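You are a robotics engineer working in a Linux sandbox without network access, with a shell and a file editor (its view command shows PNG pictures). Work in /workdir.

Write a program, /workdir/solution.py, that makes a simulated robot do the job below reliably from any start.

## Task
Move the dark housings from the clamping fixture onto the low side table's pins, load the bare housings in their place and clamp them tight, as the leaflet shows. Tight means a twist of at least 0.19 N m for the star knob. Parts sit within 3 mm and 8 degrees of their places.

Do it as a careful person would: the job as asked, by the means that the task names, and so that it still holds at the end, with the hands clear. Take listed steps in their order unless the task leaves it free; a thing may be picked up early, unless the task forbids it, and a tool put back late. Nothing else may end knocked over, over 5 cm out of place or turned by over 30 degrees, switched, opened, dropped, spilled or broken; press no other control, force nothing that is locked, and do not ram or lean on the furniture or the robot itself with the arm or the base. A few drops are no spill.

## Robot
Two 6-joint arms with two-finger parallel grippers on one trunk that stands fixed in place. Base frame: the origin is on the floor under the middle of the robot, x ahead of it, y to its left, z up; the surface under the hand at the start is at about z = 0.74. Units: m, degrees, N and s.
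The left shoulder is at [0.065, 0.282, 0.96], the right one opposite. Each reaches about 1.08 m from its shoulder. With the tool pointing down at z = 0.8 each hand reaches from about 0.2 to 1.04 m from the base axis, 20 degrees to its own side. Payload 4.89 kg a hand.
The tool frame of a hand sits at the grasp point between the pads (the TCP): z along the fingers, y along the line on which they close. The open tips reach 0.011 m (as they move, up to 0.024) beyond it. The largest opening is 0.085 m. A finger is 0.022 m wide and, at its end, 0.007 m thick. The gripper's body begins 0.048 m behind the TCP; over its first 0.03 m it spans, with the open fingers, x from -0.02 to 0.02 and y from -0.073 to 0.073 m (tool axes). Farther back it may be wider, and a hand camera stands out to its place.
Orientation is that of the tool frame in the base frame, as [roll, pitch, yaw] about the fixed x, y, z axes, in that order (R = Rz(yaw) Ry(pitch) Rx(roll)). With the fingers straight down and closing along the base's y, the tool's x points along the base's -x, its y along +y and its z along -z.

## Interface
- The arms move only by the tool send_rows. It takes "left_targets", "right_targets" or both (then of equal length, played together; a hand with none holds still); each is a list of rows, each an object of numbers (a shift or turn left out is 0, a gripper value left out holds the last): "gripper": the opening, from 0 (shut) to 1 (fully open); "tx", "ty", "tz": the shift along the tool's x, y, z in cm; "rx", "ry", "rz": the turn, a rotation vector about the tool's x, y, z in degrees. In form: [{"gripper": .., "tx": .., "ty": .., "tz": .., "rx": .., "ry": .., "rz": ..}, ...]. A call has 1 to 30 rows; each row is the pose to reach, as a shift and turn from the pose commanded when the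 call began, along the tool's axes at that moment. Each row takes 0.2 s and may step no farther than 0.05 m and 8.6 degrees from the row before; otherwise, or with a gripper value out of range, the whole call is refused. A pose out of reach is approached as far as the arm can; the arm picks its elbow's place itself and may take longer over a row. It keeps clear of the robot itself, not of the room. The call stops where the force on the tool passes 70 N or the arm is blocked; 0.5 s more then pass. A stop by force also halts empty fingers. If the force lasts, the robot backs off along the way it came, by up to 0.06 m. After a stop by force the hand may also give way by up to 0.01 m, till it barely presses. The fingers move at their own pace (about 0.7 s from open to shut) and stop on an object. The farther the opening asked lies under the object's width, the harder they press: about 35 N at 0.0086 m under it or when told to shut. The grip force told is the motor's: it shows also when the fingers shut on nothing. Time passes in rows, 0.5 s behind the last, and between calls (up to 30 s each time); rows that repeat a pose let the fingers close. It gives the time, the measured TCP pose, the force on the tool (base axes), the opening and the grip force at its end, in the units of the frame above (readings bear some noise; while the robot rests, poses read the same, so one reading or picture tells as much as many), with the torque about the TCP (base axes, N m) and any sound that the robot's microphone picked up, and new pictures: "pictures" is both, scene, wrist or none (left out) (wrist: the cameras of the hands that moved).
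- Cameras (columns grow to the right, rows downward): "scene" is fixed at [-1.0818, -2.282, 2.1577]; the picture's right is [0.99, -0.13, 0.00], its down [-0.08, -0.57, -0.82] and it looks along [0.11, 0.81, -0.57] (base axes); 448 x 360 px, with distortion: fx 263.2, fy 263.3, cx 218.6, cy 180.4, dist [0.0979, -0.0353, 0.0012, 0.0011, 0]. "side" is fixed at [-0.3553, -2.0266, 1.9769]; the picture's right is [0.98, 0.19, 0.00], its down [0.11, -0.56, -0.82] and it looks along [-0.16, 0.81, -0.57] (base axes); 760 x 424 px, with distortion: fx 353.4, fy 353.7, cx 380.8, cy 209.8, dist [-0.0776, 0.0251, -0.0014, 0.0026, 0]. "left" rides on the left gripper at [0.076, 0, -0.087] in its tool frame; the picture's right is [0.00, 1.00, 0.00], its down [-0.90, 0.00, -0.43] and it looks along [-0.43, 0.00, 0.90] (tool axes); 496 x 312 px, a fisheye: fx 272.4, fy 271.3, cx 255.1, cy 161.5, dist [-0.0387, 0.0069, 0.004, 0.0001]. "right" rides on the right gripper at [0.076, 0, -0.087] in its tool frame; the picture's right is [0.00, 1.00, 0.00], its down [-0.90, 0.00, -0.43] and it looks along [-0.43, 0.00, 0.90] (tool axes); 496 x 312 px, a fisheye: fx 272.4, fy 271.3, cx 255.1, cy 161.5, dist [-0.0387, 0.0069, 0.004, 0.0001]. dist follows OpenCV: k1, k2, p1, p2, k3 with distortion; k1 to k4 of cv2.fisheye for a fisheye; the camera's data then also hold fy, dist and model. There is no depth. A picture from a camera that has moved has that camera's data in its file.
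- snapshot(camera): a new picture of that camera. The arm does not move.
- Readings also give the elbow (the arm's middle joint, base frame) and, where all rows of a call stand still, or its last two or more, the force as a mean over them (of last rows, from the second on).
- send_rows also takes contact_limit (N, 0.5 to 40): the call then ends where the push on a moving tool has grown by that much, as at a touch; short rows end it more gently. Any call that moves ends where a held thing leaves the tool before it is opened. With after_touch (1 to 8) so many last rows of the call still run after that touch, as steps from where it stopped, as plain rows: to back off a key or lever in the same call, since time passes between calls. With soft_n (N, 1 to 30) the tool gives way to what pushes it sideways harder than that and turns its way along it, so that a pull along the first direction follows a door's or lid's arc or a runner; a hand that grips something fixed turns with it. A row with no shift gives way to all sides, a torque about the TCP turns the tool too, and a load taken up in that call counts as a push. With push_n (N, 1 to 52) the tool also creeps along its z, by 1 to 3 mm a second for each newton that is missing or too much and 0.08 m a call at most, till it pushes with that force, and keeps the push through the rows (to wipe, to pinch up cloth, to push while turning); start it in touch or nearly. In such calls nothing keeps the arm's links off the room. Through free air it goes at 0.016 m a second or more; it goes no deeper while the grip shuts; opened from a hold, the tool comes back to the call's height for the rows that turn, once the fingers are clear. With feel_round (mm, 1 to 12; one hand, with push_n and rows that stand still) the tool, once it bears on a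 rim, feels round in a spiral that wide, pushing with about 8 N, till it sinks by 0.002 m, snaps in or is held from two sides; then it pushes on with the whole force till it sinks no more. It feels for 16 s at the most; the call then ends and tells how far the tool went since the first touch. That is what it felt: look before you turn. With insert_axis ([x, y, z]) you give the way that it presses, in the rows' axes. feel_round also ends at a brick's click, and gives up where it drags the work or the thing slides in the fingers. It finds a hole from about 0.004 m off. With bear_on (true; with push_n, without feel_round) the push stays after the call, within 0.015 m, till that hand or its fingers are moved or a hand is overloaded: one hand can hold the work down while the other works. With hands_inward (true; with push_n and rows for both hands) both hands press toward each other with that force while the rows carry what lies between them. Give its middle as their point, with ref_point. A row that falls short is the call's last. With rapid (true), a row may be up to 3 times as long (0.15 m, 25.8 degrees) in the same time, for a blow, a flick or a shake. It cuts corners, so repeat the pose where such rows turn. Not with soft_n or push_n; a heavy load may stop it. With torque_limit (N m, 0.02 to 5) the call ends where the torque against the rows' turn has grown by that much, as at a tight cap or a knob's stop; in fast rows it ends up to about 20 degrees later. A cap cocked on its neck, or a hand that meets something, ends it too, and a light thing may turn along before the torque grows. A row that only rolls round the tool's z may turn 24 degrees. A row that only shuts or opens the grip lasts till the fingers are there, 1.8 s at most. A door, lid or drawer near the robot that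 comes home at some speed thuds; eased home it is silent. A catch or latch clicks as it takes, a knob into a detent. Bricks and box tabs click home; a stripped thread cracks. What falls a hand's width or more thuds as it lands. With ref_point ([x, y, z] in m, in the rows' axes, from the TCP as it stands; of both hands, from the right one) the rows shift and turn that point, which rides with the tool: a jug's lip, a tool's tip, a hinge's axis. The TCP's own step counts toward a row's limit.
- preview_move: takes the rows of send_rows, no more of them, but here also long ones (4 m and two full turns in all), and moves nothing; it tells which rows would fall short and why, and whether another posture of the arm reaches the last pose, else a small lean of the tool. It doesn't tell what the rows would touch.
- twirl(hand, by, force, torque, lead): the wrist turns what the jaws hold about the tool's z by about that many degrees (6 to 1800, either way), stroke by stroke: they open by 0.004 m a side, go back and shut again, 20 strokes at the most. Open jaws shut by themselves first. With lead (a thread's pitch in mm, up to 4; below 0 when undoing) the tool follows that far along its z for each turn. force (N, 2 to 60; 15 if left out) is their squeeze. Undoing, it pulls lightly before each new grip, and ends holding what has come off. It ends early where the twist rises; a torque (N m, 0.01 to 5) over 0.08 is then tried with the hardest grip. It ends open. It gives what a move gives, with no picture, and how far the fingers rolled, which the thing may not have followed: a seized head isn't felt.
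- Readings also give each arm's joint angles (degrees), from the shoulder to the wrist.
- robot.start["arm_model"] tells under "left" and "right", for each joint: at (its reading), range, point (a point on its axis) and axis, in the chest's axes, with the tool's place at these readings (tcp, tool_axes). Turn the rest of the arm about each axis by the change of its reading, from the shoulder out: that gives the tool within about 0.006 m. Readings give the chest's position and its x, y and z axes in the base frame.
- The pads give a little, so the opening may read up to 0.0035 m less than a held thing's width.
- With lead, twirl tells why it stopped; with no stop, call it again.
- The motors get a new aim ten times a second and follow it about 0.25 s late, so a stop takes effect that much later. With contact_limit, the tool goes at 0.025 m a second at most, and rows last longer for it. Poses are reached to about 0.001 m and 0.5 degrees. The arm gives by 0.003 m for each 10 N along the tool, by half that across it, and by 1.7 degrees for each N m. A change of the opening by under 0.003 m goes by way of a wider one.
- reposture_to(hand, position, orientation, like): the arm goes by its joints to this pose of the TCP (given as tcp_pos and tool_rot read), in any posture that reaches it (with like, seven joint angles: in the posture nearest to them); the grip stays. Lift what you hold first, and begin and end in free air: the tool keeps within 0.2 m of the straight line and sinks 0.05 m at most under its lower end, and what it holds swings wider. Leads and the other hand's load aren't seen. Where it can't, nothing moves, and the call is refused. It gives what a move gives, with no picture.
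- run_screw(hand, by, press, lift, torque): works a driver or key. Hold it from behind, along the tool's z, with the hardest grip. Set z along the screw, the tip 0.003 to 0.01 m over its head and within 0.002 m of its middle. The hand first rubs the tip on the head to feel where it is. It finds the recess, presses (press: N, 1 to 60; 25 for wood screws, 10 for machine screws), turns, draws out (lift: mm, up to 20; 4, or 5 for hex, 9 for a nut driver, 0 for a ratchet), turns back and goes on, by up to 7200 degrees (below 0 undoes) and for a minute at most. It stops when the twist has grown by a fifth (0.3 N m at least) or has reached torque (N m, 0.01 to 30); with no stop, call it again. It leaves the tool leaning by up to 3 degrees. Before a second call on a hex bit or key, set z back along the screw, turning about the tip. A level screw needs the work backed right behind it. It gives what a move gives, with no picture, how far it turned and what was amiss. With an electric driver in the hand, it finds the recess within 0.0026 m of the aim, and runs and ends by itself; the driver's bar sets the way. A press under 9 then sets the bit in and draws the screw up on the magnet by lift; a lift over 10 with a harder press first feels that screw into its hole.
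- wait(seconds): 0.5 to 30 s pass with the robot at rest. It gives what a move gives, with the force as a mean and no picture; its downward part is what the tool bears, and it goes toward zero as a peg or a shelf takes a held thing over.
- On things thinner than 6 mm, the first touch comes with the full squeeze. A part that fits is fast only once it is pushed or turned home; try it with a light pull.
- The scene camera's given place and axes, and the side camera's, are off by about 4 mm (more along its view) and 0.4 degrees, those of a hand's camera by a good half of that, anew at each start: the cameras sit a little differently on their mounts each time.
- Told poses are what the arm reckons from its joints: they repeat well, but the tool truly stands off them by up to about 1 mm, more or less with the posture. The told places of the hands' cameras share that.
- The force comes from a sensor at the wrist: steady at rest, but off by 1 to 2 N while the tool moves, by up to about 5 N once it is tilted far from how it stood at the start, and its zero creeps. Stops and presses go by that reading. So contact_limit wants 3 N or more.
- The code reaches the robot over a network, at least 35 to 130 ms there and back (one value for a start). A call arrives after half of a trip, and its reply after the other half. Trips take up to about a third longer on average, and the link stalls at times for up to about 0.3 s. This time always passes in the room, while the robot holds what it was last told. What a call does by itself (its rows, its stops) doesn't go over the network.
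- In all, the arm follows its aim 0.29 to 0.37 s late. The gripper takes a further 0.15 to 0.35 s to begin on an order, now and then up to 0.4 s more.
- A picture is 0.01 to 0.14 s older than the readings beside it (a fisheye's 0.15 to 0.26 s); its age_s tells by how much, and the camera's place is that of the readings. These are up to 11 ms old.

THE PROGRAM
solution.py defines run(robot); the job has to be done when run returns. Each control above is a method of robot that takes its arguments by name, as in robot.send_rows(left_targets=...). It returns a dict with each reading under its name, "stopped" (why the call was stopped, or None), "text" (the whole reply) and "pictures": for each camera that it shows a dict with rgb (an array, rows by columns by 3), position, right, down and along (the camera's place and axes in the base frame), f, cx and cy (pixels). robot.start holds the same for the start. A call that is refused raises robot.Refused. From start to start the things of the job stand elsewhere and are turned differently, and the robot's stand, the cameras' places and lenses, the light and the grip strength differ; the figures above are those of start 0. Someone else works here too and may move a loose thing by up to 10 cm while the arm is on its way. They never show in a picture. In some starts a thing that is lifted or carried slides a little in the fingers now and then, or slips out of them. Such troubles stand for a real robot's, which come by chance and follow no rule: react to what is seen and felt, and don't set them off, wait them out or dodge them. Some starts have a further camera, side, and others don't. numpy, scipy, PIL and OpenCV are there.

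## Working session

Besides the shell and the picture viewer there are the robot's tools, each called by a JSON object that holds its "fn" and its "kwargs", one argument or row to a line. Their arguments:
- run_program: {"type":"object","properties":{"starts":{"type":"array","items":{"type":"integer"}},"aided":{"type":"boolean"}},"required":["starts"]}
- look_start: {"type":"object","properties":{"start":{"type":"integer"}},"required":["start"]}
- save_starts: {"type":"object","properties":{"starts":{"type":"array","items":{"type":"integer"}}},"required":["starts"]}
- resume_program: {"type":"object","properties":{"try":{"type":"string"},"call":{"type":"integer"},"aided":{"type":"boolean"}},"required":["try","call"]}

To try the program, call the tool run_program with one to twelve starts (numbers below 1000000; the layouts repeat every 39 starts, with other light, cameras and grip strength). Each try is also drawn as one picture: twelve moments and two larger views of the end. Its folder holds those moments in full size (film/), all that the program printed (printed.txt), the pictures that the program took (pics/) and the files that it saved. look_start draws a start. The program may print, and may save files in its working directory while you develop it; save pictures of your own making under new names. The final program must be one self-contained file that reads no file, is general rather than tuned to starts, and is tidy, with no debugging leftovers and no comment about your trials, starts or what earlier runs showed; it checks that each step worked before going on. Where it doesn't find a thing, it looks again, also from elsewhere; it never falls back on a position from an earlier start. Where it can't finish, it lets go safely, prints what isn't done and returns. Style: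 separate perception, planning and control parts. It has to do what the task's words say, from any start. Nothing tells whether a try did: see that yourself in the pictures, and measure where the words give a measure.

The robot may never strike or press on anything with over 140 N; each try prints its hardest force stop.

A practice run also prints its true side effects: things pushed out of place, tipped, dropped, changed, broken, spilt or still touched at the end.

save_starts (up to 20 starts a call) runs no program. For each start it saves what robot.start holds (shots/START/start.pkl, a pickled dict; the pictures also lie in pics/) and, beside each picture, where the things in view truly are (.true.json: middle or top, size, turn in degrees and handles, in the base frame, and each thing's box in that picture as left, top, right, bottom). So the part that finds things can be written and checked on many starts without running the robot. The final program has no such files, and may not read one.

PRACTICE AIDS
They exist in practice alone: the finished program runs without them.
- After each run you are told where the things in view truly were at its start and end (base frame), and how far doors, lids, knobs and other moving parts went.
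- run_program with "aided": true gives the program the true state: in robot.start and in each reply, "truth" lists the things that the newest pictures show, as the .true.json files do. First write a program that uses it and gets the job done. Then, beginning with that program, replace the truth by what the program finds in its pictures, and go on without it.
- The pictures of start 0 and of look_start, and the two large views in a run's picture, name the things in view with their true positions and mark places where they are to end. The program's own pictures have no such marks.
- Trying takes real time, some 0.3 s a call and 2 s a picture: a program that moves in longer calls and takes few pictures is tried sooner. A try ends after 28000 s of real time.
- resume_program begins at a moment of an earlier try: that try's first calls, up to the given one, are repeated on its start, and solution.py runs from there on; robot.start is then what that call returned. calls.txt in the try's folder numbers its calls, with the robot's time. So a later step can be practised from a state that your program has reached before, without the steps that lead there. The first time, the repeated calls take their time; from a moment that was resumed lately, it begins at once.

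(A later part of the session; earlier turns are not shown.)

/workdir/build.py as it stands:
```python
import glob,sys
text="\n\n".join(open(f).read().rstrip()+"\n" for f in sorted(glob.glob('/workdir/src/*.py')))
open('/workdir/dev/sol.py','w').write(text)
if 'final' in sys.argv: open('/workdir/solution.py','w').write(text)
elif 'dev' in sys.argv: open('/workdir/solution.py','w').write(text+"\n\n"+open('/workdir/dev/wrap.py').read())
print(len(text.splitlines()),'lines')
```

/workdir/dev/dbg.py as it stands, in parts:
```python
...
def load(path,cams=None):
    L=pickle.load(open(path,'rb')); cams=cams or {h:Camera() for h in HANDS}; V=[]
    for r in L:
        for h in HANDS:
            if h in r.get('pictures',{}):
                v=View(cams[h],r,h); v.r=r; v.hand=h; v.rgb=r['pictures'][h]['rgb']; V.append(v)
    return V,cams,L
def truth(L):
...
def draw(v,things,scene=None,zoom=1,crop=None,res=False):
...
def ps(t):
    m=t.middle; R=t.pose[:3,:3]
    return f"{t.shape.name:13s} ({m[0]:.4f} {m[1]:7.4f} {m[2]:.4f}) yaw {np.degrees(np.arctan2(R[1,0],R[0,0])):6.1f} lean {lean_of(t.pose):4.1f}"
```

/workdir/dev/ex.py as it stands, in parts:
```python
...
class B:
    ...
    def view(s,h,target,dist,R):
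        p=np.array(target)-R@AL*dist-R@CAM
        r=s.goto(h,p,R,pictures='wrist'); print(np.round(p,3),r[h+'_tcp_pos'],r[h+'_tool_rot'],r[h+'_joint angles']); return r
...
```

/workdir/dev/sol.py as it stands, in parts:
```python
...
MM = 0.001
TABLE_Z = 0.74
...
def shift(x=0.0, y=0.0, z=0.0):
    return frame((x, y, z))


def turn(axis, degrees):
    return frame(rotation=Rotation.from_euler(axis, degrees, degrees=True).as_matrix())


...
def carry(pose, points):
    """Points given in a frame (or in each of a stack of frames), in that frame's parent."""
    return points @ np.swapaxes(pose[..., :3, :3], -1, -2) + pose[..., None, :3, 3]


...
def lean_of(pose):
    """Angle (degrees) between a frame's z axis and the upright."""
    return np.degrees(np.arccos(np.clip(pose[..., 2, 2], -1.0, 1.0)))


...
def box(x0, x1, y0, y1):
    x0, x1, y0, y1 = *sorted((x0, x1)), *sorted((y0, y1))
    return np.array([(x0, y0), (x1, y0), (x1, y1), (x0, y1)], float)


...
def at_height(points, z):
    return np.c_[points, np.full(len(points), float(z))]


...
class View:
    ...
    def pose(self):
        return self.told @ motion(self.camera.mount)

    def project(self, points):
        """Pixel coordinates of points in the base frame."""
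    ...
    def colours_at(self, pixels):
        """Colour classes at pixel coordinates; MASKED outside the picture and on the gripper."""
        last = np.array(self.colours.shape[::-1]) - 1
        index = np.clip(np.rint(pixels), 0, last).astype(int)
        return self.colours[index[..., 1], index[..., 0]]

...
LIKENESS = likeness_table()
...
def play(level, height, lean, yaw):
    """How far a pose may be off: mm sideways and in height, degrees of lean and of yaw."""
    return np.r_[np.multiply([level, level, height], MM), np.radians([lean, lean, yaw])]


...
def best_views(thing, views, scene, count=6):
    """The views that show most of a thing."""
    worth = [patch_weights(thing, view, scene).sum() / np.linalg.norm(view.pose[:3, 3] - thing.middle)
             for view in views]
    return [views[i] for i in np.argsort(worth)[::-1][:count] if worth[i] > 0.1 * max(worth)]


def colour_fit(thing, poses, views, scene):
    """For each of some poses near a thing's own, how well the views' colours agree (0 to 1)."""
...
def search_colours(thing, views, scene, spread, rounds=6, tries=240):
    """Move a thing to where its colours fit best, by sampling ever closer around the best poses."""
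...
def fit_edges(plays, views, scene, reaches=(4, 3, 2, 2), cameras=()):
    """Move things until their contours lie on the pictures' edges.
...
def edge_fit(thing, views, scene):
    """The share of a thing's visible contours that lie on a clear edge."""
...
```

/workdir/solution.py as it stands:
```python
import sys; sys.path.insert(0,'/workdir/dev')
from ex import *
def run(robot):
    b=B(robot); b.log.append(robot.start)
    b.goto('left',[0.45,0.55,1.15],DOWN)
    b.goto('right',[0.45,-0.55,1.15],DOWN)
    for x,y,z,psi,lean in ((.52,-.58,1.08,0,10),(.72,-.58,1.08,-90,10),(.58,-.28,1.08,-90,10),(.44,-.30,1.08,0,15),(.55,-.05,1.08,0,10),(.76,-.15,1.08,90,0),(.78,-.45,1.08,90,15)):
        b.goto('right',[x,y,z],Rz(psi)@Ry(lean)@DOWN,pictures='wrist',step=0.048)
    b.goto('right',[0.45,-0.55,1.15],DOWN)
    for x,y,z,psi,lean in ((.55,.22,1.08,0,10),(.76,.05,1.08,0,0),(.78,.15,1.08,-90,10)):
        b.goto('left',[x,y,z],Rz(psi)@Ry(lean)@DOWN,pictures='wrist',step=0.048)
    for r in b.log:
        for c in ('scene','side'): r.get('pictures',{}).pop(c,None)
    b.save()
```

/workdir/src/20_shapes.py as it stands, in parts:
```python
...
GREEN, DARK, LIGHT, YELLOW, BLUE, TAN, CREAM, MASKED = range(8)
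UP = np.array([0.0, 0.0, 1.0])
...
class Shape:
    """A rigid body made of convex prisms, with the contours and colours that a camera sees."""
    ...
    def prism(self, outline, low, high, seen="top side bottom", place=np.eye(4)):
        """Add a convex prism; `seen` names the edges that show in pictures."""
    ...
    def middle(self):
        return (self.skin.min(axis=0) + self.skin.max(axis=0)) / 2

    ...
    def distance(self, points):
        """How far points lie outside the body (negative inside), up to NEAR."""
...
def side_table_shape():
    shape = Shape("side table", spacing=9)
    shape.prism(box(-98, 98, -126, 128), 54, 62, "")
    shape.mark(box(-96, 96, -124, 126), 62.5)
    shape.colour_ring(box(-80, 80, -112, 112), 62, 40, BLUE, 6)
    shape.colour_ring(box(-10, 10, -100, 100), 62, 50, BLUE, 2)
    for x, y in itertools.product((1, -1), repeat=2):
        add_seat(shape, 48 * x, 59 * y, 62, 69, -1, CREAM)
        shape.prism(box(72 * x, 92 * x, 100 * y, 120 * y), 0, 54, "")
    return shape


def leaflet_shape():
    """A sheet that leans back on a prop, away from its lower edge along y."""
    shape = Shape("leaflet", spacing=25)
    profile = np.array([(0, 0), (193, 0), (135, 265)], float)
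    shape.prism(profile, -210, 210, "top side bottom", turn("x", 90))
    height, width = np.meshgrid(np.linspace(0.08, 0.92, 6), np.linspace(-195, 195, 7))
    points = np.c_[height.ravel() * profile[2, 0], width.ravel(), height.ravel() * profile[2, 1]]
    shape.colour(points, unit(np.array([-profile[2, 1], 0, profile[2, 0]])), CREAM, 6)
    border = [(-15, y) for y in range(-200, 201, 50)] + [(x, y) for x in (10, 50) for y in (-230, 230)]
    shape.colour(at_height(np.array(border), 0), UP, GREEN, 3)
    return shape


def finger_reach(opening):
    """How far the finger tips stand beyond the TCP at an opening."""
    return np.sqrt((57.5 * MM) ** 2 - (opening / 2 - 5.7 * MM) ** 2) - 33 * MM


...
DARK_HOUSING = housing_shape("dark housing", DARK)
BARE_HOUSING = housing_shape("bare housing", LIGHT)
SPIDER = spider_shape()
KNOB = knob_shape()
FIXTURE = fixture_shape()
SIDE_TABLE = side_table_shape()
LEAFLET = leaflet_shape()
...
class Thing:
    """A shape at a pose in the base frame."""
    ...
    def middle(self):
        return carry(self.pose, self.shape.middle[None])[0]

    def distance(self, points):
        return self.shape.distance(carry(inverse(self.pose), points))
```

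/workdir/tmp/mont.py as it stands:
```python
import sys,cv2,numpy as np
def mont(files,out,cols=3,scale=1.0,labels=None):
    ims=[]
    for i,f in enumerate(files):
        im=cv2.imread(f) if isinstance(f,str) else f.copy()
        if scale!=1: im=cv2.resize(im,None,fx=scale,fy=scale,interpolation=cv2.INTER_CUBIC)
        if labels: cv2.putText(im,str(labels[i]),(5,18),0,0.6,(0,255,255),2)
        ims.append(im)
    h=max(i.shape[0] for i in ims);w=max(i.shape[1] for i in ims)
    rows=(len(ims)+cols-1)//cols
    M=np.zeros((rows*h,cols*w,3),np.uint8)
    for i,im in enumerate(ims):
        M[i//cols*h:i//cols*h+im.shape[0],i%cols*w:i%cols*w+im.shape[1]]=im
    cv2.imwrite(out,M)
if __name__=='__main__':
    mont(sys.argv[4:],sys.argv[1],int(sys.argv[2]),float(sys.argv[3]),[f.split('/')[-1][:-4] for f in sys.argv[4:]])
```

View /workdir/tmp/a.png

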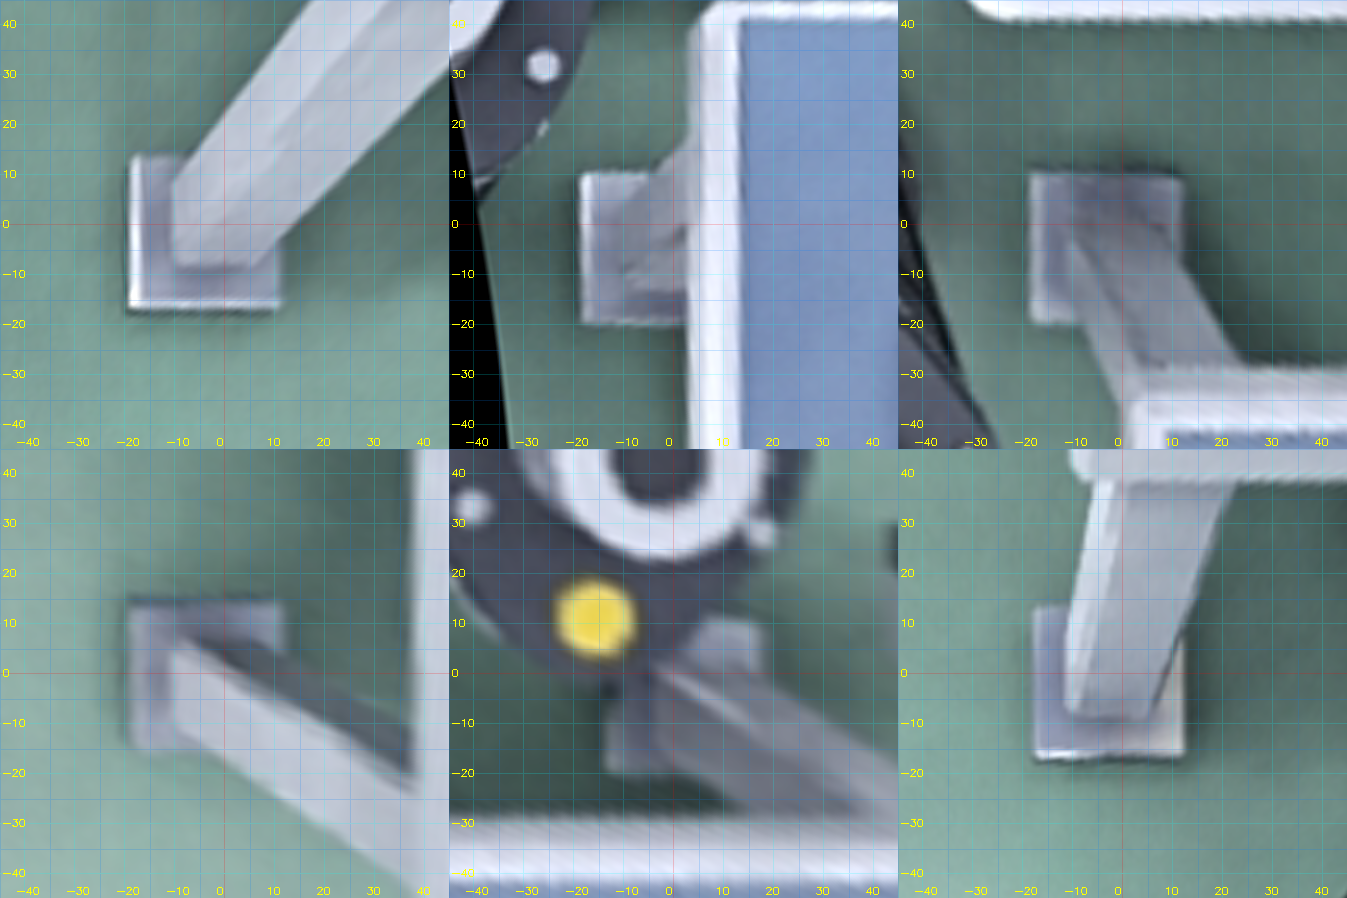

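```bash
cd /workdir && python3 - <<'E'
p='src/20_shapes.py'; s=open(p).read()
a="""        shape.prism(box(72 * x, 92 * x, 100 * y, 120 * y), 0, 54, "")
"""
b="""        leg = np.array([83 * x, 108 * y - 3])
        shape.prism(leg + box(-15, 15, -15, 15), 0, 3, "")
        shape.prism(leg + box(-8, 8, -8, 8), 3, 54, "")
"""
assert a in s; s=s.replace(a,b)
s=s.replace("box(-96, 96, -124, 126), 62.5","box(-95.8, 95.8, -123.8, 127), 63").replace("box(-98, 98, -126, 128), 54, 62","box(-98, 98, -126, 129), 54, 62.5")
open(p,'w').write(s)
E
cat > src/34_scene.py <<'E'
# ---------------------------------------------------------------------------------------------
# Perception: finding the things
# ---------------------------------------------------------------------------------------------

class Overhead:
    """Maps, level by level, of the colours that a set of views sees over the table."""

    CELL, LEVEL, BORDER = 5 * MM, 6 * MM, 56

    def __init__(self, views):
        self.views = views
        self.places = np.stack(np.meshgrid(np.arange(0.25, 1.2, self.CELL), np.arange(-0.9, 0.55, self.CELL),
                                           indexing="ij"), axis=-1)
        self.seen, self.maps = {}, {}

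    def likeness(self, colour, level):
        """How much each place of a level looks like a colour, with a border all round."""
        if level not in self.seen:
            points = np.dstack([self.places, np.full(self.places.shape[:2], TABLE_Z + level * self.LEVEL)])
            self.seen[level] = np.array([view.colours_at(view.project(points)) for view in self.views])
        if (colour, level) not in self.maps:
            seen = self.seen[level]
            shown = seen != MASKED
            likeness = ((LIKENESS[colour][seen] * shown).sum(axis=0) + 0.15) / (shown.sum(axis=0) + 0.5)
            likeness = likeness.astype(np.float32)
            if colour == YELLOW:
                likeness = cv2.dilate(likeness, np.ones((2, 2)))
            self.maps[colour, level] = np.pad(likeness, self.BORDER, constant_values=0.3)
        return self.maps[colour, level]

    def table_outline(self):
        """The corners of the green table top."""
        green = self.likeness(GREEN, 0)[self.BORDER:-self.BORDER, self.BORDER:-self.BORDER] > 0.6
        places = self.places[cv2.erode(green.astype(np.uint8), np.ones((5, 5))) > 0]
        return places[ConvexHull(places).vertices]

    def guesses(self, shape, rests, vacant):
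        """Poses of a shape in any of its resting ways at vacant places, the likeliest first."""
        rows, columns = self.places.shape[:2]
        best, which = np.zeros((rows, columns), np.float32), np.zeros((rows, columns), int)
        for index, rest in enumerate(rests):
            points = carry(rest, shape.patches[:, :3] - 2 * MM * shape.patches[:, 3:6]) - (0.0, 0.0, TABLE_Z)
            weights = shape.patches[:, 7] * np.clip(0.4 + shape.patches[:, 3:6] @ rest[2, :3], 0.0, 1.0)
            cells = np.rint(points / (self.CELL, self.CELL, self.LEVEL)).astype(int) + (self.BORDER, self.BORDER, 0)
            score = np.zeros_like(best)
            for (i, j, level), colour, weight in zip(cells, shape.patches[:, 6].astype(int), weights / weights.sum()):
                if weight > 0:
                    cv2.scaleAdd(self.likeness(colour, level)[i:i + rows, j:j + columns], weight, score, score)
            which[score > best] = index
            best = np.maximum(best, score)
        peaks = (best == cv2.dilate(best, np.ones((11, 11)))) & (best > 0.45)
        for i, j in sorted(np.argwhere(peaks), key=lambda cell: -best[tuple(cell)]):
            guess = Thing(shape, shift(*self.places[i, j]) @ rests[which[i, j]])
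            guess.sweep = best[i, j]
            if vacant(guess):
                yield guess


def standing(shape, yaw_step, heights=(0,)):
    """Upright poses of a shape, with its middle over the origin, at heights (mm) over the table."""
    return [shift(z=TABLE_Z + height * MM) @ turn("z", yaw) @ shift(*-shape.middle[:2])
            for height in heights for yaw in np.arange(0, 360 / shape.symmetry, yaw_step)]


def lying(shape, roll, yaws):
    """Poses of a housing that lies on the edge of its foot that faces the given way."""
    return [shift(z=TABLE_Z + 27 * MM) @ turn("z", yaw) @ turn("y", 90) @ turn("z", -roll) @ shift(*-shape.middle)
            for yaw in yaws]


def resting_ways(shape):
    """The ways in which a shape may rest: groups of rival pose sets, the usual ways first."""
    if shape in HOUSINGS:
        return [[standing(shape, 15, (0, 13, 26, 66))],
                [lying(shape, roll, np.arange(0, 180, 15) + half) for roll in (61, -61, 121, -121) for half in (0, 180)]]
    if shape in STATIONS:
        return [[standing(shape, 5)]]
    return [[standing(shape, 10)], [standing(shape, 10, (14, 26, 63))]]


STATIONS = (SIDE_TABLE, FIXTURE, LEAFLET)
HOUSINGS = (DARK_HOUSING, BARE_HOUSING)
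EXPECTED = {SIDE_TABLE: 1, FIXTURE: 1, LEAFLET: 1, DARK_HOUSING: 4, BARE_HOUSING: 4, SPIDER: 1, KNOB: 1}


def usual_play(shape):
    """How far the pose of a thing that was just found may be off."""
    if shape in STATIONS:
        return play(6, 0.5, 0.1, 3)
    return play(4, 4, 9, 10) if shape in HOUSINGS else play(4, 2, 2, 8)


class Scene:
    """The things on the table, as far as the pictures have shown them."""

    GOOD_FIT = 0.4

    def __init__(self):
        self.things = []
        self.table = None

    def all(self, shape):
        return [thing for thing in self.things if thing.shape is shape]

    def missing(self):
        return [shape for shape, count in EXPECTED.items() if len(self.all(shape)) < count]

    def fit(self, thing, views):
        """How well views bear a thing out, from 0 to 1."""
        views = best_views(thing, views, self.things)
        thing.cf = colour_fit(thing, thing.pose[None], views, self.things)[0]
        thing.ef = edge_fit(thing, views, self.things)
        return thing.cf * thing.ef

    def settle(self, thing, views):
        """Fit a roughly placed thing to views; returns how well it fits."""
        views = best_views(thing, views, self.things)
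        search_colours(thing, views, self.things, usual_play(thing.shape))
        fit_edges({thing: usual_play(thing.shape)}, views, self.things)
        return self.fit(thing, views)

    def survey(self, views):
        """Keep the things that the views bear out, and look for the rest."""
        overhead = Overhead(views)
        if self.table is None:
            self.table = overhead.table_outline()
        cameras = list(dict.fromkeys(view.camera for view in views))
        for kinds in (STATIONS, [shape for shape in EXPECTED if shape not in STATIONS]):
            for shape in kinds:
                self._look_for(shape, overhead)
            if self.things:
                fit_edges({thing: usual_play(thing.shape) for thing in self.things}, views, self.things, cameras=cameras)

    def _look_for(self, shape, overhead):
        for rivals in resting_ways(shape):
            wanted = EXPECTED[shape] - len(self.all(shape))
            if wanted <= 0:
                return
            guesses = [guess for rests in rivals
                       for guess in itertools.islice(overhead.guesses(shape, rests, self._vacant), wanted + 2)]
            fits = [self.settle(guess, overhead.views) for guess in guesses]
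            for index in np.argsort(fits)[::-1]:
                g = guesses[index]
                ok = fits[index] > self.GOOD_FIT and len(self.all(shape)) < EXPECTED[shape] and self._vacant(g)
                self.log.append((g, fits[index], ok, self._vacant(g)))
                if ok:
                    self.things.append(guesses[index])

    def _vacant(self, guess):
        """Whether a guess lies on the table, clear of the things already found."""
        on_table = cv2.pointPolygonTest(self.table.astype(np.float32), tuple(guess.pose[:2, 3]), True) > -10 * MM
        points = carry(guess.pose, (guess.shape.skin[::7] + guess.shape.middle) / 2)
        return on_table and all(np.mean(thing.distance(points) < 0) < 0.1 for thing in self.things)
E
python3 build.py; cat > tmp/t4.py <<'E'
import sys; sys.path+=['/workdir/dev']
from dbg import *
import glob
NM={'small dark housing':DARK_HOUSING,'small bare housing':BARE_HOUSING,'clamp spider':SPIDER,'star knob':KNOB,'leaflet':LEAFLET}
verbose='-v' in sys.argv
for s in [a for a in sys.argv[1:] if a[0]!='-']:
    V,c,L=load(glob.glob(f'/workdir/runs/01[23]_start{s}/log.pkl')[0])
    S=Scene(); S.log=[]; t=time.time(); S.survey(V); t=time.time()-t
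    out=[]
    for x in truth(L):
        sh=NM.get(x['name']); 
        if sh is None: continue
        cand=S.all(sh)
        if not cand: out.append(f"MISS {x['name']} {x['centre']}"); continue
        b=min(cand,key=lambda q:np.linalg.norm(q.middle-x['centre'])); d=np.linalg.norm(b.middle-x['centre'])*1e3
        if d>12: out.append(f"MISS {x['name']} {x['centre']} tilt {x['tilt']}"); continue
        R=b.pose[:3,:3]; m=360/sh.symmetry; dy=(np.degrees(np.arctan2(R[1,0],R[0,0]))-x['yaw']-(30 if sh is KNOB else 90 if sh is LEAFLET else 0)+m/2)%m-m/2
        f=S.fit(b,V)
        if d>2.5 or abs(dy)>3 or abs(lean_of(b.pose)-x['tilt'])>2.5 or f<.45: out.append(f"{sh.name} d={d:.1f} dyaw={dy:.0f} lean={lean_of(b.pose):.0f}/{x['tilt']} fit={f:.2f}")
    rej=[f for g,f,ok,vac in S.log if not ok and vac]; acc=[f for g,f,ok,vac in S.log if ok]
    print(s,f'{t:.1f}s n={len(S.things)} min acc {min(acc):.2f} max rej {max(rej+[0]):.2f}','; '.join(out),[m.name for m in S.missing()])
    if verbose:
        for g,f,ok,vac in S.log: print('  ',ps(g),f'sweep {g.sweep:.2f} col {g.cf:.2f} edge {g.ef:.2f} fit {f:.2f}',ok,vac)
    pickle.dump(([(t.shape.name,t.pose) for t in S.things],{h:c[h].mount for h in c},S.table),open(f'/workdir/tmp/scene{s}.pkl','wb'))
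E
OMP_NUM_THREADS=1 python3 tmp/t4.py 22 -v
```

```text
766 lines
22 7.4s n=12 min acc 0.49 max rej 0.26 MISS leaflet [0.904, -0.446, 0.873] ['leaflet']
   side table    (0.5953 -0.5807 0.7811) yaw   -0.1 lean  0.1 sweep 0.83 col 0.92 edge 0.60 fit 0.55 True True
   side table    (0.5958 -0.7001 0.7818) yaw   -0.3 lean  0.0 sweep 0.47 col 0.61 edge 0.32 fit 0.20 False False
   side table    (0.5943 -0.4637 0.7820) yaw    0.9 lean  0.0 sweep 0.47 col 0.51 edge 0.33 fit 0.17 False False
   fixture       (0.5755 -0.3001 0.8123) yaw   -0.0 lean  0.0 sweep 0.82 col 0.88 edge 0.55 fit 0.49 True True
   fixture       (0.9062 -0.3617 0.8123) yaw    2.9 lean  0.0 sweep 0.57 col 0.67 edge 0.19 fit 0.13 False True
   fixture       (0.4746 -0.2989 0.8116) yaw   -0.9 lean  0.0 sweep 0.57 col 0.60 edge 0.21 fit 0.12 False True
   leaflet       (0.9115 -0.4593 0.8724) yaw   -0.8 lean  0.1 sweep 0.77 col 0.86 edge 0.30 fit 0.26 False True
   leaflet       (0.9073 -0.5254 0.8722) yaw    4.0 lean  0.0 sweep 0.70 col 0.84 edge 0.16 fit 0.13 False True
   leaflet       (0.9830 -0.6254 0.8725) yaw   44.4 lean  0.0 sweep 0.61 col 0.71 edge 0.11 fit 0.08 False True
   dark housing  (0.7091 -0.1742 0.7880) yaw  151.3 lean 13.7 sweep 0.77 col 0.94 edge 0.69 fit 0.65 True True
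   dark housing  (0.4517 -0.4759 0.7815) yaw   93.2 lean  0.2 sweep 0.79 col 0.85 edge 0.73 fit 0.60 True True
   dark housing  (0.2678  0.0813 0.8517) yaw -105.2 lean 11.1 sweep 0.57 col 0.83 edge 0.18 fit 0.15 False True
   dark housing  (0.7399 -0.3671 0.7726) yaw    4.1 lean  7.8 sweep 0.57 col 0.68 edge 0.15 fit 0.10 False True
   dark housing  (0.4307 -0.3020 0.7725) yaw    3.1 lean 10.8 sweep 0.58 col 0.59 edge 0.15 fit 0.09 False True
   dark housing  (0.2612 -0.0379 0.8469) yaw   82.9 lean 27.6 sweep 0.53 col 0.70 edge 0.09 fit 0.06 False True
   dark housing  (0.4187 -0.3078 0.7662) yaw   89.1 lean 91.3 sweep 0.73 col 0.98 edge 0.77 fit 0.75 True True
   dark housing  (0.7376 -0.3683 0.7658) yaw   92.8 lean 91.3 sweep 0.74 col 0.99 edge 0.71 fit 0.71 True True
   dark housing  (0.4191 -0.3075 0.7638) yaw  -91.7 lean 92.6 sweep 0.73 col 0.97 edge 0.66 fit 0.64 False False
   dark housing  (0.7379 -0.3683 0.7647) yaw  -86.8 lean 91.5 sweep 0.72 col 0.97 edge 0.65 fit 0.63 False False
   dark housing  (0.7388 -0.3674 0.7669) yaw   98.9 lean 89.2 sweep 0.72 col 0.94 edge 0.44 fit 0.42 False False
   dark housing  (0.4196 -0.3093 0.7684) yaw  -95.4 lean 91.3 sweep 0.72 col 0.93 edge 0.44 fit 0.41 False False
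   dark housing  (0.7391 -0.3673 0.7660) yaw  -80.1 lean 86.6 sweep 0.72 col 0.94 edge 0.39 fit 0.37 False False
   dark housing  (0.4199 -0.3052 0.7651) yaw   90.8 lean 93.5 sweep 0.71 col 0.91 edge 0.41 fit 0.37 False False
   dark housing  (0.7328 -0.3698 0.7649) yaw   97.5 lean 89.3 sweep 0.70 col 0.82 edge 0.37 fit 0.30 False False
   dark housing  (0.7319 -0.3690 0.7657) yaw  -82.2 lean 89.9 sweep 0.72 col 0.81 edge 0.34 fit 0.28 False False
   dark housing  (0.4267 -0.3070 0.7687) yaw   89.3 lean 86.5 sweep 0.71 col 0.74 edge 0.36 fit 0.27 False False
   dark housing  (0.4265 -0.3096 0.7658) yaw  -88.4 lean 86.4 sweep 0.72 col 0.73 edge 0.36 fit 0.27 False False
   dark housing  (0.4237 -0.3069 0.7622) yaw  -88.9 lean 83.9 sweep 0.70 col 0.68 edge 0.30 fit 0.20 False False
   dark housing  (0.7437 -0.3653 0.7626) yaw   77.5 lean 85.2 sweep 0.73 col 0.86 edge 0.22 fit 0.19 False False
   dark housing  (0.7432 -0.3663 0.7626) yaw -102.9 lean 85.8 sweep 0.73 col 0.85 edge 0.22 fit 0.19 False False
   dark housing  (0.4247 -0.3033 0.7685) yaw   99.1 lean 73.5 sweep 0.71 col 0.66 edge 0.22 fit 0.15 False False
   dark housing  (0.5907 -0.3372 0.7656) yaw  163.5 lean 81.1 sweep 0.45 col 0.35 edge 0.13 fit 0.05 False False
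   bare housing  (0.5698 -0.0988 0.7825) yaw   48.4 lean  0.1 sweep 0.84 col 0.95 edge 0.76 fit 0.72 True True
   bare housing  (0.4336 -0.1882 0.7825) yaw  149.1 lean  0.2 sweep 0.80 col 0.91 edge 0.73 fit 0.66 True True
   bare housing  (0.7420  0.1278 0.7823) yaw   87.6 lean  0.1 sweep 0.84 col 0.96 edge 0.70 fit 0.66 True True
   bare housing  (0.7855 -0.0389 0.7826) yaw   15.2 lean  0.2 sweep 0.80 col 0.93 edge 0.70 fit 0.66 True True
   bare housing  (0.6151 -0.2949 0.7796) yaw -125.9 lean  6.6 sweep 0.75 col 0.72 edge 0.19 fit 0.14 False True
   bare housing  (0.5639 -0.2404 0.7723) yaw -149.4 lean  5.7 sweep 0.75 col 0.67 edge 0.10 fit 0.07 False False
   spider        (0.5641  0.1557 0.7490) yaw   13.6 lean  0.1 sweep 0.94 col 1.00 edge 0.82 fit 0.81 True True
   star knob     (0.7378 -0.4851 0.7495) yaw   -2.9 lean  1.0 sweep 0.83 col 0.99 edge 0.68 fit 0.66 True True
   star knob     (1.0204 -0.1971 0.7490) yaw   13.5 lean  5.7 sweep 0.51 col 0.66 edge 0.18 fit 0.12 False True
```

```bash
cd /workdir && python3 - <<'E'
p='src/20_shapes.py'; s=open(p).read()
s=s.replace("np.linspace(-195, 195, 7)","np.linspace(-204, 204, 7)").replace("[(-15, y) for y in range(-200, 201, 50)] + [(x, y) for x in (10, 50) for y in (-230, 230)]","[(-8, y) for y in range(-200, 201, 50)] + [(x, y) for x in (2, 10, 20) for y in (-218, 218)]")
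open(p,'w').write(s)
p='src/34_scene.py'; s=open(p).read()
s=s.replace("fit_edges({thing: usual_play(thing.shape)}, views, self.things)","reaches = (9, 6, 4, 3, 2) if thing.shape is LEAFLET else (4, 3, 2, 2)\n        fit_edges({thing: usual_play(thing.shape)}, views, self.things, reaches)").replace("return play(6, 0.5, 0.1, 3)","return play(8, 0.5, 0.1, 3)")
open(p,'w').write(s)
E
python3 build.py; export OMP_NUM_THREADS=1 OPENBLAS_NUM_THREADS=1; (python3 tmp/t4.py 22 24 4 5 1017 1021 1022 1029 > tmp/o1 &  python3 tmp/t4.py 1033 1035 1037 1044 1030 1015 1016 1048 > tmp/o2; wait); cat tmp/o1 tmp/o2
```

```text
767 lines
22 9.6s n=12 min acc 0.49 max rej 0.22 MISS leaflet [0.904, -0.446, 0.873] ['leaflet']
24 9.4s n=13 min acc 0.41 max rej 0.13 leaflet d=3.1 dyaw=0 lean=0/0 fit=0.67 []
4 9.8s n=12 min acc 0.49 max rej 0.42 MISS small bare housing [0.995, 0.02, 0.782] tilt 0 ['bare housing']
5 10.3s n=11 min acc 0.41 max rej 0.31 dark housing d=3.5 dyaw=179 lean=94/91 fit=0.58; MISS small dark housing [0.45, -0.166, 0.789] tilt 17; MISS leaflet [0.882, -0.302, 0.873] ['leaflet', 'dark housing']
1017 7.5s n=13 min acc 0.42 max rej 0.42 leaflet d=3.2 dyaw=0 lean=0/0 fit=0.69 []
1021 10.2s n=10 min acc 0.40 max rej 0.34 MISS small dark housing [0.525, -0.152, 0.808] tilt 0; MISS star knob [0.752, -0.195, 0.75] ['fixture', 'dark housing', 'star knob']
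1022 10.7s n=13 min acc 0.42 max rej 0.37  []
1029 13.4s n=12 min acc 0.45 max rej 0.14 MISS small dark housing [0.817, -0.347, 0.766] tilt 91; MISS small bare housing [0.682, -0.018, 0.782] tilt 0; dark housing d=3.2 dyaw=0 lean=0/0 fit=0.60; star knob d=3.5 dyaw=-0 lean=1/0 fit=0.67; leaflet d=3.0 dyaw=-0 lean=0/0 fit=0.70 ['bare housing']
1033 11.6s n=8 min acc 0.43 max rej 0.39 MISS small bare housing [0.784, 0.034, 0.782] tilt 0; MISS small dark housing [0.725, -0.098, 0.808] tilt 0; MISS small bare housing [0.654, 0.133, 0.782] tilt 0; MISS leaflet [1.012, -0.114, 0.873] ['fixture', 'leaflet', 'dark housing', 'bare housing']
1035 10.5s n=11 min acc 0.41 max rej 0.27 MISS small dark housing [0.473, -0.122, 0.766] tilt 91; MISS small bare housing [0.576, 0.052, 0.782] tilt 0; dark housing d=2.5 dyaw=0 lean=1/0 fit=0.52; MISS leaflet [0.959, -0.235, 0.873] ['leaflet', 'bare housing']
1037 11.2s n=13 min acc 0.41 max rej 0.37 dark housing d=2.9 dyaw=-1 lean=93/91 fit=0.62 []
1044 10.7s n=11 min acc 0.43 max rej 0.35 MISS small bare housing [0.488, -0.104, 0.782] tilt 0; MISS small dark housing [0.477, -0.297, 0.766] tilt 91 ['fixture', 'bare housing']
1030 7.8s n=12 min acc 0.42 max rej 0.35 bare housing d=2.5 dyaw=-1 lean=0/0 fit=0.61; dark housing d=3.6 dyaw=-1 lean=0/0 fit=0.59; bare housing d=2.9 dyaw=-1 lean=0/0 fit=0.63; bare housing d=2.6 dyaw=1 lean=0/0 fit=0.58; bare housing d=3.0 dyaw=-1 lean=0/0 fit=0.59; spider d=3.0 dyaw=0 lean=0/0 fit=0.77; star knob d=2.6 dyaw=-3 lean=1/0 fit=0.65 ['fixture']
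1015 8.7s n=13 min acc 0.44 max rej 0.39 spider d=2.6 dyaw=0 lean=1/0 fit=0.77; star knob d=2.8 dyaw=1 lean=1/0 fit=0.64 []
1016 8.7s n=12 min acc 0.40 max rej 0.38 MISS leaflet [0.959, -0.236, 0.873] ['leaflet']
1048 7.7s n=12 min acc 0.42 max rej 0.32 spider d=2.5 dyaw=0 lean=0/0 fit=0.79; star knob d=3.1 dyaw=-1 lean=1/0 fit=0.68 ['fixture']
```

```bash
cd /workdir && python3 - <<'E'
p='src/34_scene.py'; s=open(p).read()
a=s.index("    def survey(self, views):"); b=s.index("    def _look_for")
s=s[:a]+'''    def survey(self, views):
        """Keep the things that the views bear out, and look for the rest."""
        cameras = list(dict.fromkeys(view.camera for view in views))
        for _ in range(2):
            for kinds in (STATIONS, LOOSE):
                overhead = Overhead(views)
                if self.table is None:
                    self.table = overhead.table_outline()
                for shape in kinds:
                    self._look_for(shape, overhead)
                if self.things:
                    plays = {thing: usual_play(thing.shape) for thing in self.things}
                    fit_edges(plays, views, self.things, (5, 4, 3, 2, 2), cameras)
            self.things = [thing for thing in self.things if self.fit(thing, views) > self.GOOD_FIT]
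            if not self.missing():
                return

'''+s[b:]
s=s.replace("GOOD_FIT = 0.4","FAIR_FIT, GOOD_FIT = 0.2, 0.36").replace("fits[index] > self.GOOD_FIT and","fits[index] > self.FAIR_FIT and")
s=s.replace("EXPECTED = {","LOOSE = (*HOUSINGS, SPIDER, KNOB)\nEXPECTED = {")
open(p,'w').write(s)
p='tmp/t4.py'; s=open(p).read()
s=s.replace("""f'{t:.1f}s n={len(S.things)} min acc {min(acc):.2f} max rej {max(rej+[0]):.2f}'""","""f'{t:.1f}s n={len(S.things)} min acc {min(acc):.2f} max rej {max(rej+[0]):.2f} final min {min((round(S.fit(q,V),2),q.shape.name) for q in S.things)} bias {np.round(np.mean(B,0)*1e3,1)}'""").replace("    out=[]\n","    out=[]; B=[]\n").replace("        f=S.fit(b,V)\n","        f=S.fit(b,V); B.append(b.middle-x['centre'])\n").replace("d>2.5 or","d>3.6 or").replace("f<.45","f<.4")
open(p,'w').write(s)
E
cat > tmp/all4.sh <<'E'
cd /workdir; python3 build.py; export OMP_NUM_THREADS=1 OPENBLAS_NUM_THREADS=1; (python3 tmp/t4.py 22 24 4 5 1017 1021 1022 1029 > tmp/o1 2>&1 &  python3 tmp/t4.py 1033 1035 1037 1044 1030 1015 1016 1048 > tmp/o2 2>&1; wait); cat tmp/o1 tmp/o2
E
bash tmp/all4.sh
```

```text
773 lines
22 12.8s n=13 min acc 0.22 max rej 0.14 final min (np.float64(0.4), 'leaflet') bias [ 0.9 -0.1 -0.3] MISS leaflet [0.904, -0.446, 0.873] tilt 0 []
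24 13.8s n=13 min acc 0.41 max rej 0.15 final min (np.float64(0.59), 'bare housing') bias [ 1.4  0.1 -0.1]  []
4 21.9s n=12 min acc 0.49 max rej 0.42 final min (np.float64(0.56), 'dark housing') bias [0.6 0.7 0.1] MISS small bare housing [0.995, 0.02, 0.782] tilt 0 ['bare housing']
5 16.2s n=12 min acc 0.21 max rej 0.16 final min (np.float64(0.36), 'leaflet') bias [-0.3  1.  -0.2] dark housing d=2.7 dyaw=-1 lean=94/91 fit=0.60; MISS small dark housing [0.45, -0.166, 0.789] tilt 17; leaflet d=3.5 dyaw=-2 lean=0/0 fit=0.36 ['dark housing']
1017 12.5s n=13 min acc 0.42 max rej 0.42 final min (np.float64(0.57), 'dark housing') bias [ 1.3 -1.2  0.1]  []
1021 10.1s n=13 min acc 0.25 max rej 0.41 final min (np.float64(0.57), 'dark housing') bias [0.  1.1 0.6]  []
1022 19.9s n=12 min acc 0.39 max rej 0.21 final min (np.float64(0.41), 'dark housing') bias [ 1.   0.2 -0.2] MISS small dark housing [0.465, -0.098, 0.766] tilt 91; MISS small bare housing [0.767, -0.125, 0.782] tilt 0 ['bare housing']
1029 14.7s n=12 min acc 0.45 max rej 0.14 final min (np.float64(0.44), 'dark housing') bias [ 1.1  0.5 -1.2] MISS small dark housing [0.817, -0.347, 0.766] tilt 91; MISS small bare housing [0.682, -0.018, 0.782] tilt 0 ['bare housing']
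1033 20.1s n=12 min acc 0.39 max rej 0.20 final min (np.float64(0.43), 'dark housing') bias [ 0.8  0.7 -0.2] MISS small bare housing [0.784, 0.034, 0.782] tilt 0; MISS small dark housing [0.519, -0.31, 0.766] tilt 91 ['bare housing']
1035 13.1s n=13 min acc 0.25 max rej 0.27 final min (np.float64(0.36), 'bare housing') bias [ 0.4 -1.2 -0.1] MISS small dark housing [0.473, -0.122, 0.766] tilt 91; MISS small bare housing [0.576, 0.052, 0.782] tilt 0; MISS leaflet [0.959, -0.235, 0.873] tilt 0 []
1037 23.4s n=11 min acc 0.34 max rej 0.17 final min (np.float64(0.43), 'dark housing') bias [-0.4  1.2 -0.4] MISS small bare housing [0.608, 0.026, 0.782] tilt 0; MISS small bare housing [0.782, 0.037, 0.782] tilt 0; MISS small dark housing [0.571, -0.398, 0.766] tilt 91; MISS small dark housing [0.872, -0.365, 0.766] tilt 91 ['bare housing']
1044 25.2s n=12 min acc 0.31 max rej 0.16 final min (np.float64(0.46), 'dark housing') bias [-0.9  0.8 -0.4] MISS small bare housing [0.488, -0.104, 0.782] tilt 0; MISS small dark housing [0.477, -0.297, 0.766] tilt 91 ['bare housing']
1030 9.9s n=13 min acc 0.35 max rej 0.42 final min (np.float64(0.54), 'dark housing') bias [-1.4  1.3 -0.9]  []
1015 11.7s n=13 min acc 0.44 max rej 0.38 final min (np.float64(0.52), 'dark housing') bias [-1.  -0.7 -1.3]  []
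1016 8.3s n=13 min acc 0.38 max rej 0.17 final min (np.float64(0.55), 'dark housing') bias [ 0.3 -0.3 -0.5]  []
1048 8.3s n=13 min acc 0.32 max rej 0.11 final min (np.float64(0.52), 'dark housing') bias [ 0.2 -0.8 -1.3]  []
```

```bash
cd /workdir && python3 - <<'E'
import json,glob
for n in range(39):
    for f in glob.glob(f'shots/{n}/pics/*.true.json'):
        t=[x for x in json.load(open(f))['things'] if x['name']=='leaflet']
        if t: print(n,t[0]['centre'],t[0]['size'],t[0]['yaw'],end=' | '); break
E
cat > tmp/t5.py <<'E'
import sys; sys.path+=['/workdir/dev']
from dbg import *
import glob
SH={s.name:s for s in EXPECTED}
ims=[]
for a in sys.argv[1:]:
    s,ii=a.split(':')
    V,c,L=load(glob.glob(f'/workdir/runs/01[23]_start{s}/log.pkl')[0])
    T,m,tab=pickle.load(open(f'/workdir/tmp/scene{s}.pkl','rb'))
    for h in m: c[h].mount=m[h]
    T=[Thing(SH[n],p) for n,p in T]
    ims+=[draw(V[int(i)],T,zoom=1.5) for i in ii.split(',')]
mont(ims,'/workdir/tmp/a.png',2)
E
python3 tmp/t5.py 22:3,4 5:4,6
```

```text
1 [0.914, -0.3, 0.873] [0.42, 0.193, 0.265] -90.0 | 12 [0.912, -0.331, 0.873] [0.42, 0.193, 0.265] -93.0 | 16 [0.904, -0.167, 0.873] [0.42, 0.193, 0.265] -92.0 | 21 [0.959, -0.234, 0.873] [0.42, 0.193, 0.265] -93.0 | 24 [0.912, -0.303, 0.873] [0.42, 0.193, 0.265] -88.0 | 30 [0.965, -0.242, 0.873] [0.42, 0.193, 0.265] -90.0 | 33 [0.914, -0.3, 0.873] [0.42, 0.193, 0.265] -90.0 | 35 [0.887, -0.243, 0.873] [0.42, 0.193, 0.265] -88.0 | 
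```

View /workdir/tmp/a.png

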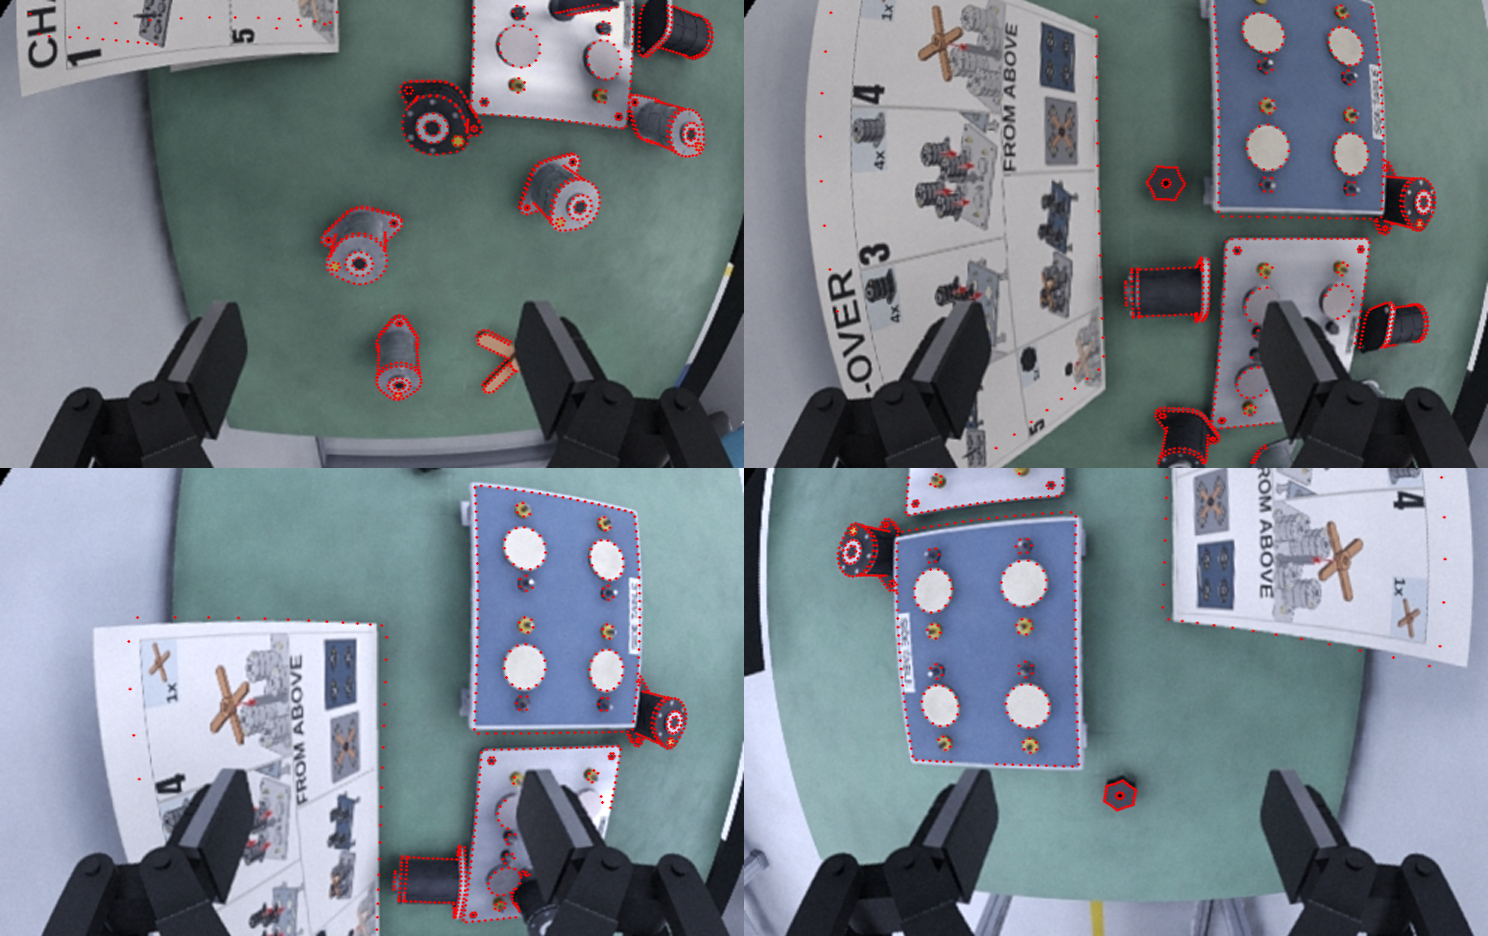

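```bash
cd /workdir && python3 - <<'E'
p='src/20_shapes.py'; s=open(p).read()
a=s.index("def leaflet_shape"); b=s.index("def finger_reach")
s=s[:a]+'''def leaflet_shape():
    """A sheet that leans back on a prop, away from its lower edge along y."""
    shape = Shape("leaflet", spacing=25)
    top = np.array([193.0, 0.0, 265.0])
    length = np.linalg.norm(top)
    sheet = turn("y", -np.degrees(np.arctan2(top[2], top[0])))
    shape.prism(box(0, length, -210, 210), -2, 0, "top", sheet)
    shape.prism(np.array([(5, 0), (193, 0), (193, 258)]), -208, 208, "", turn("x", 90))
    face = np.array(list(itertools.product(np.linspace(0.05, 0.95, 6) * length, np.linspace(-204, 204, 7), [0])))
    shape.colour(carry(sheet, face), sheet[:3, 2], CREAM, 6)
    border = [(-8, y) for y in range(-200, 201, 50)] + [(x, y) for x in (2, 10, 20) for y in (-218, 218)]
    shape.colour(at_height(np.array(border), 0), UP, GREEN, 3)
    return shape


'''+s[b:]
s=s.replace("box(-95.8, 95.8, -123.8, 127), 63","box(-95.8, 95.8, -123.8, 117.6), 62.5").replace("box(-98, 98, -126, 129), 54, 62.5","box(-98, 98, -126, 120), 54, 62.5").replace("box(-80, 80, -112, 112), 62, 40","box(-80, 80, -114, 108), 62.5, 40").replace("box(-10, 10, -100, 100), 62, 50","box(-10, 10, -100, 100), 62.5, 50")
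open(p,'w').write(s)
p='src/34_scene.py'; s=open(p).read()
s=s.replace("return thing.cf * thing.ef","return thing.cf ** 2 * thing.ef").replace("FAIR_FIT, GOOD_FIT = 0.2, 0.36","FAIR_FIT, GOOD_FIT = 0.16, 0.3")
s=s.replace("""                for shape in kinds:
                    self._look_for(shape, overhead)
""","""                for usual in (True, False):
                    self._look_for(kinds, usual, overhead)
""")
a=s.index("    def _look_for"); b=s.index("    def _vacant")
s=s[:a]+'''    def _look_for(self, kinds, usual, overhead):
        guesses = [guess for shape in kinds if self.lacks(shape) for rests in resting_ways(shape, usual)
                   for guess in itertools.islice(overhead.guesses(shape, rests, self._vacant), self.lacks(shape) + 2)]
        fits = [self.settle(guess, overhead.views) for guess in guesses]
        for index in np.argsort(fits)[::-1]:
            g = guesses[index]
            ok = fits[index] > self.FAIR_FIT and self.lacks(g.shape) and self._vacant(g)
            self.log.append((g, fits[index], ok, self._vacant(g)))
            if ok:
                self.things.append(guesses[index])

'''+s[b:]
s=s.replace('''    def missing(self):
        return [shape for shape, count in EXPECTED.items() if len(self.all(shape)) < count]
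''','''    def lacks(self, shape):
        return EXPECTED[shape] - len(self.all(shape))

    def missing(self):
        return [shape for shape in EXPECTED if self.lacks(shape)]
''')
a=s.index("def resting_ways"); b=s.index("STATIONS = (")
s=s[:a]+'''def resting_ways(shape, usual):
    """Sets of poses in which a shape may rest: the usual ones, or else the others."""
    if shape in STATIONS:
        return [standing(shape, 5)] if usual else []
    if shape not in HOUSINGS:
        return [standing(shape, 10, (0,) if usual else (14, 26, 63))]
    if usual:
        return [standing(shape, 15, (0, 13, 26, 66))]
    return [lying(shape, roll, np.arange(half, half + 180, 15)) for roll in (61, -61, 121, -121) for half in (0, 180)]


'''+s[b:]
open(p,'w').write(s)
p='tmp/t4.py'; s=open(p).read()
s=s.replace("min((round(S.fit(q,V),2),q.shape.name)","min((round(float(S.fit(q,V)),2),q.shape.name)").replace("f<.4:","f<.33:")
open(p,'w').write(s)
E
bash tmp/all4.sh
```

```text
775 lines
22 10.0s n=13 min acc 0.43 max rej 0.12 final min (0.52, 'dark housing') bias [ 1.  -0.2 -0.1]  []
24 9.0s n=13 min acc 0.31 max rej 0.11 final min (0.49, 'leaflet') bias [ 1.4 -0.1 -0.1] leaflet d=4.2 dyaw=0 lean=0/0 fit=0.49 []
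4 15.8s n=12 min acc 0.17 max rej 0.17 final min (0.51, 'dark housing') bias [ 0.7  0.7 -0. ] MISS small bare housing [0.995, 0.02, 0.782] tilt 0 ['bare housing']
5 14.5s n=12 min acc 0.18 max rej 0.16 final min (0.47, 'leaflet') bias [ 0.2  1.8 -0.6] dark housing d=3.2 dyaw=-1 lean=94/91 fit=0.59; MISS small dark housing [0.45, -0.166, 0.789] tilt 17; leaflet d=7.5 dyaw=0 lean=0/0 fit=0.47 ['dark housing']
1017 8.5s n=13 min acc 0.37 max rej 0.07 final min (0.52, 'dark housing') bias [ 1.3 -1.2 -0.1] leaflet d=4.0 dyaw=0 lean=0/0 fit=0.52 []
1021 7.6s n=13 min acc 0.17 max rej 0.10 final min (0.39, 'leaflet') bias [-0.1  1.1  0.6] MISS leaflet [0.907, -0.223, 0.873] tilt 0 []
1022 8.7s n=13 min acc 0.34 max rej 0.07 final min (0.43, 'leaflet') bias [ 1.1  0.8 -0.2] leaflet d=6.4 dyaw=0 lean=0/0 fit=0.43 []
1029 12.7s n=13 min acc 0.34 max rej 0.08 final min (0.53, 'dark housing') bias [ 1.1  0.6 -1.5] star knob d=3.7 dyaw=0 lean=1/0 fit=0.61 []
1033 10.1s n=13 min acc 0.33 max rej 0.07 final min (0.52, 'dark housing') bias [ 0.9  0.7 -0.1]  []
1035 9.0s n=13 min acc 0.27 max rej 0.06 final min (0.39, 'leaflet') bias [ 0.8 -0.8 -0.2] leaflet d=3.9 dyaw=0 lean=0/0 fit=0.39 []
1037 11.1s n=13 min acc 0.17 max rej 0.12 final min (0.37, 'star knob') bias [-0.6  1.3 -0.4] star knob d=6.3 dyaw=6 lean=2/0 fit=0.37 []
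1044 10.6s n=13 min acc 0.28 max rej 0.11 final min (0.48, 'leaflet') bias [-1.   0.8 -0.7]  []
1030 7.7s n=13 min acc 0.28 max rej 0.08 final min (0.43, 'leaflet') bias [-1.5  0.6 -0.9] leaflet d=5.9 dyaw=-1 lean=0/0 fit=0.43 []
1015 8.7s n=13 min acc 0.35 max rej 0.07 final min (0.45, 'dark housing') bias [-0.9 -0.8 -1.8]  []
1016 6.3s n=13 min acc 0.30 max rej 0.10 final min (0.49, 'leaflet') bias [ 0.3 -0.1 -0.7]  []
1048 7.4s n=13 min acc 0.27 max rej 0.07 final min (0.44, 'dark housing') bias [ 0.2 -0.7 -1.3]  []
```

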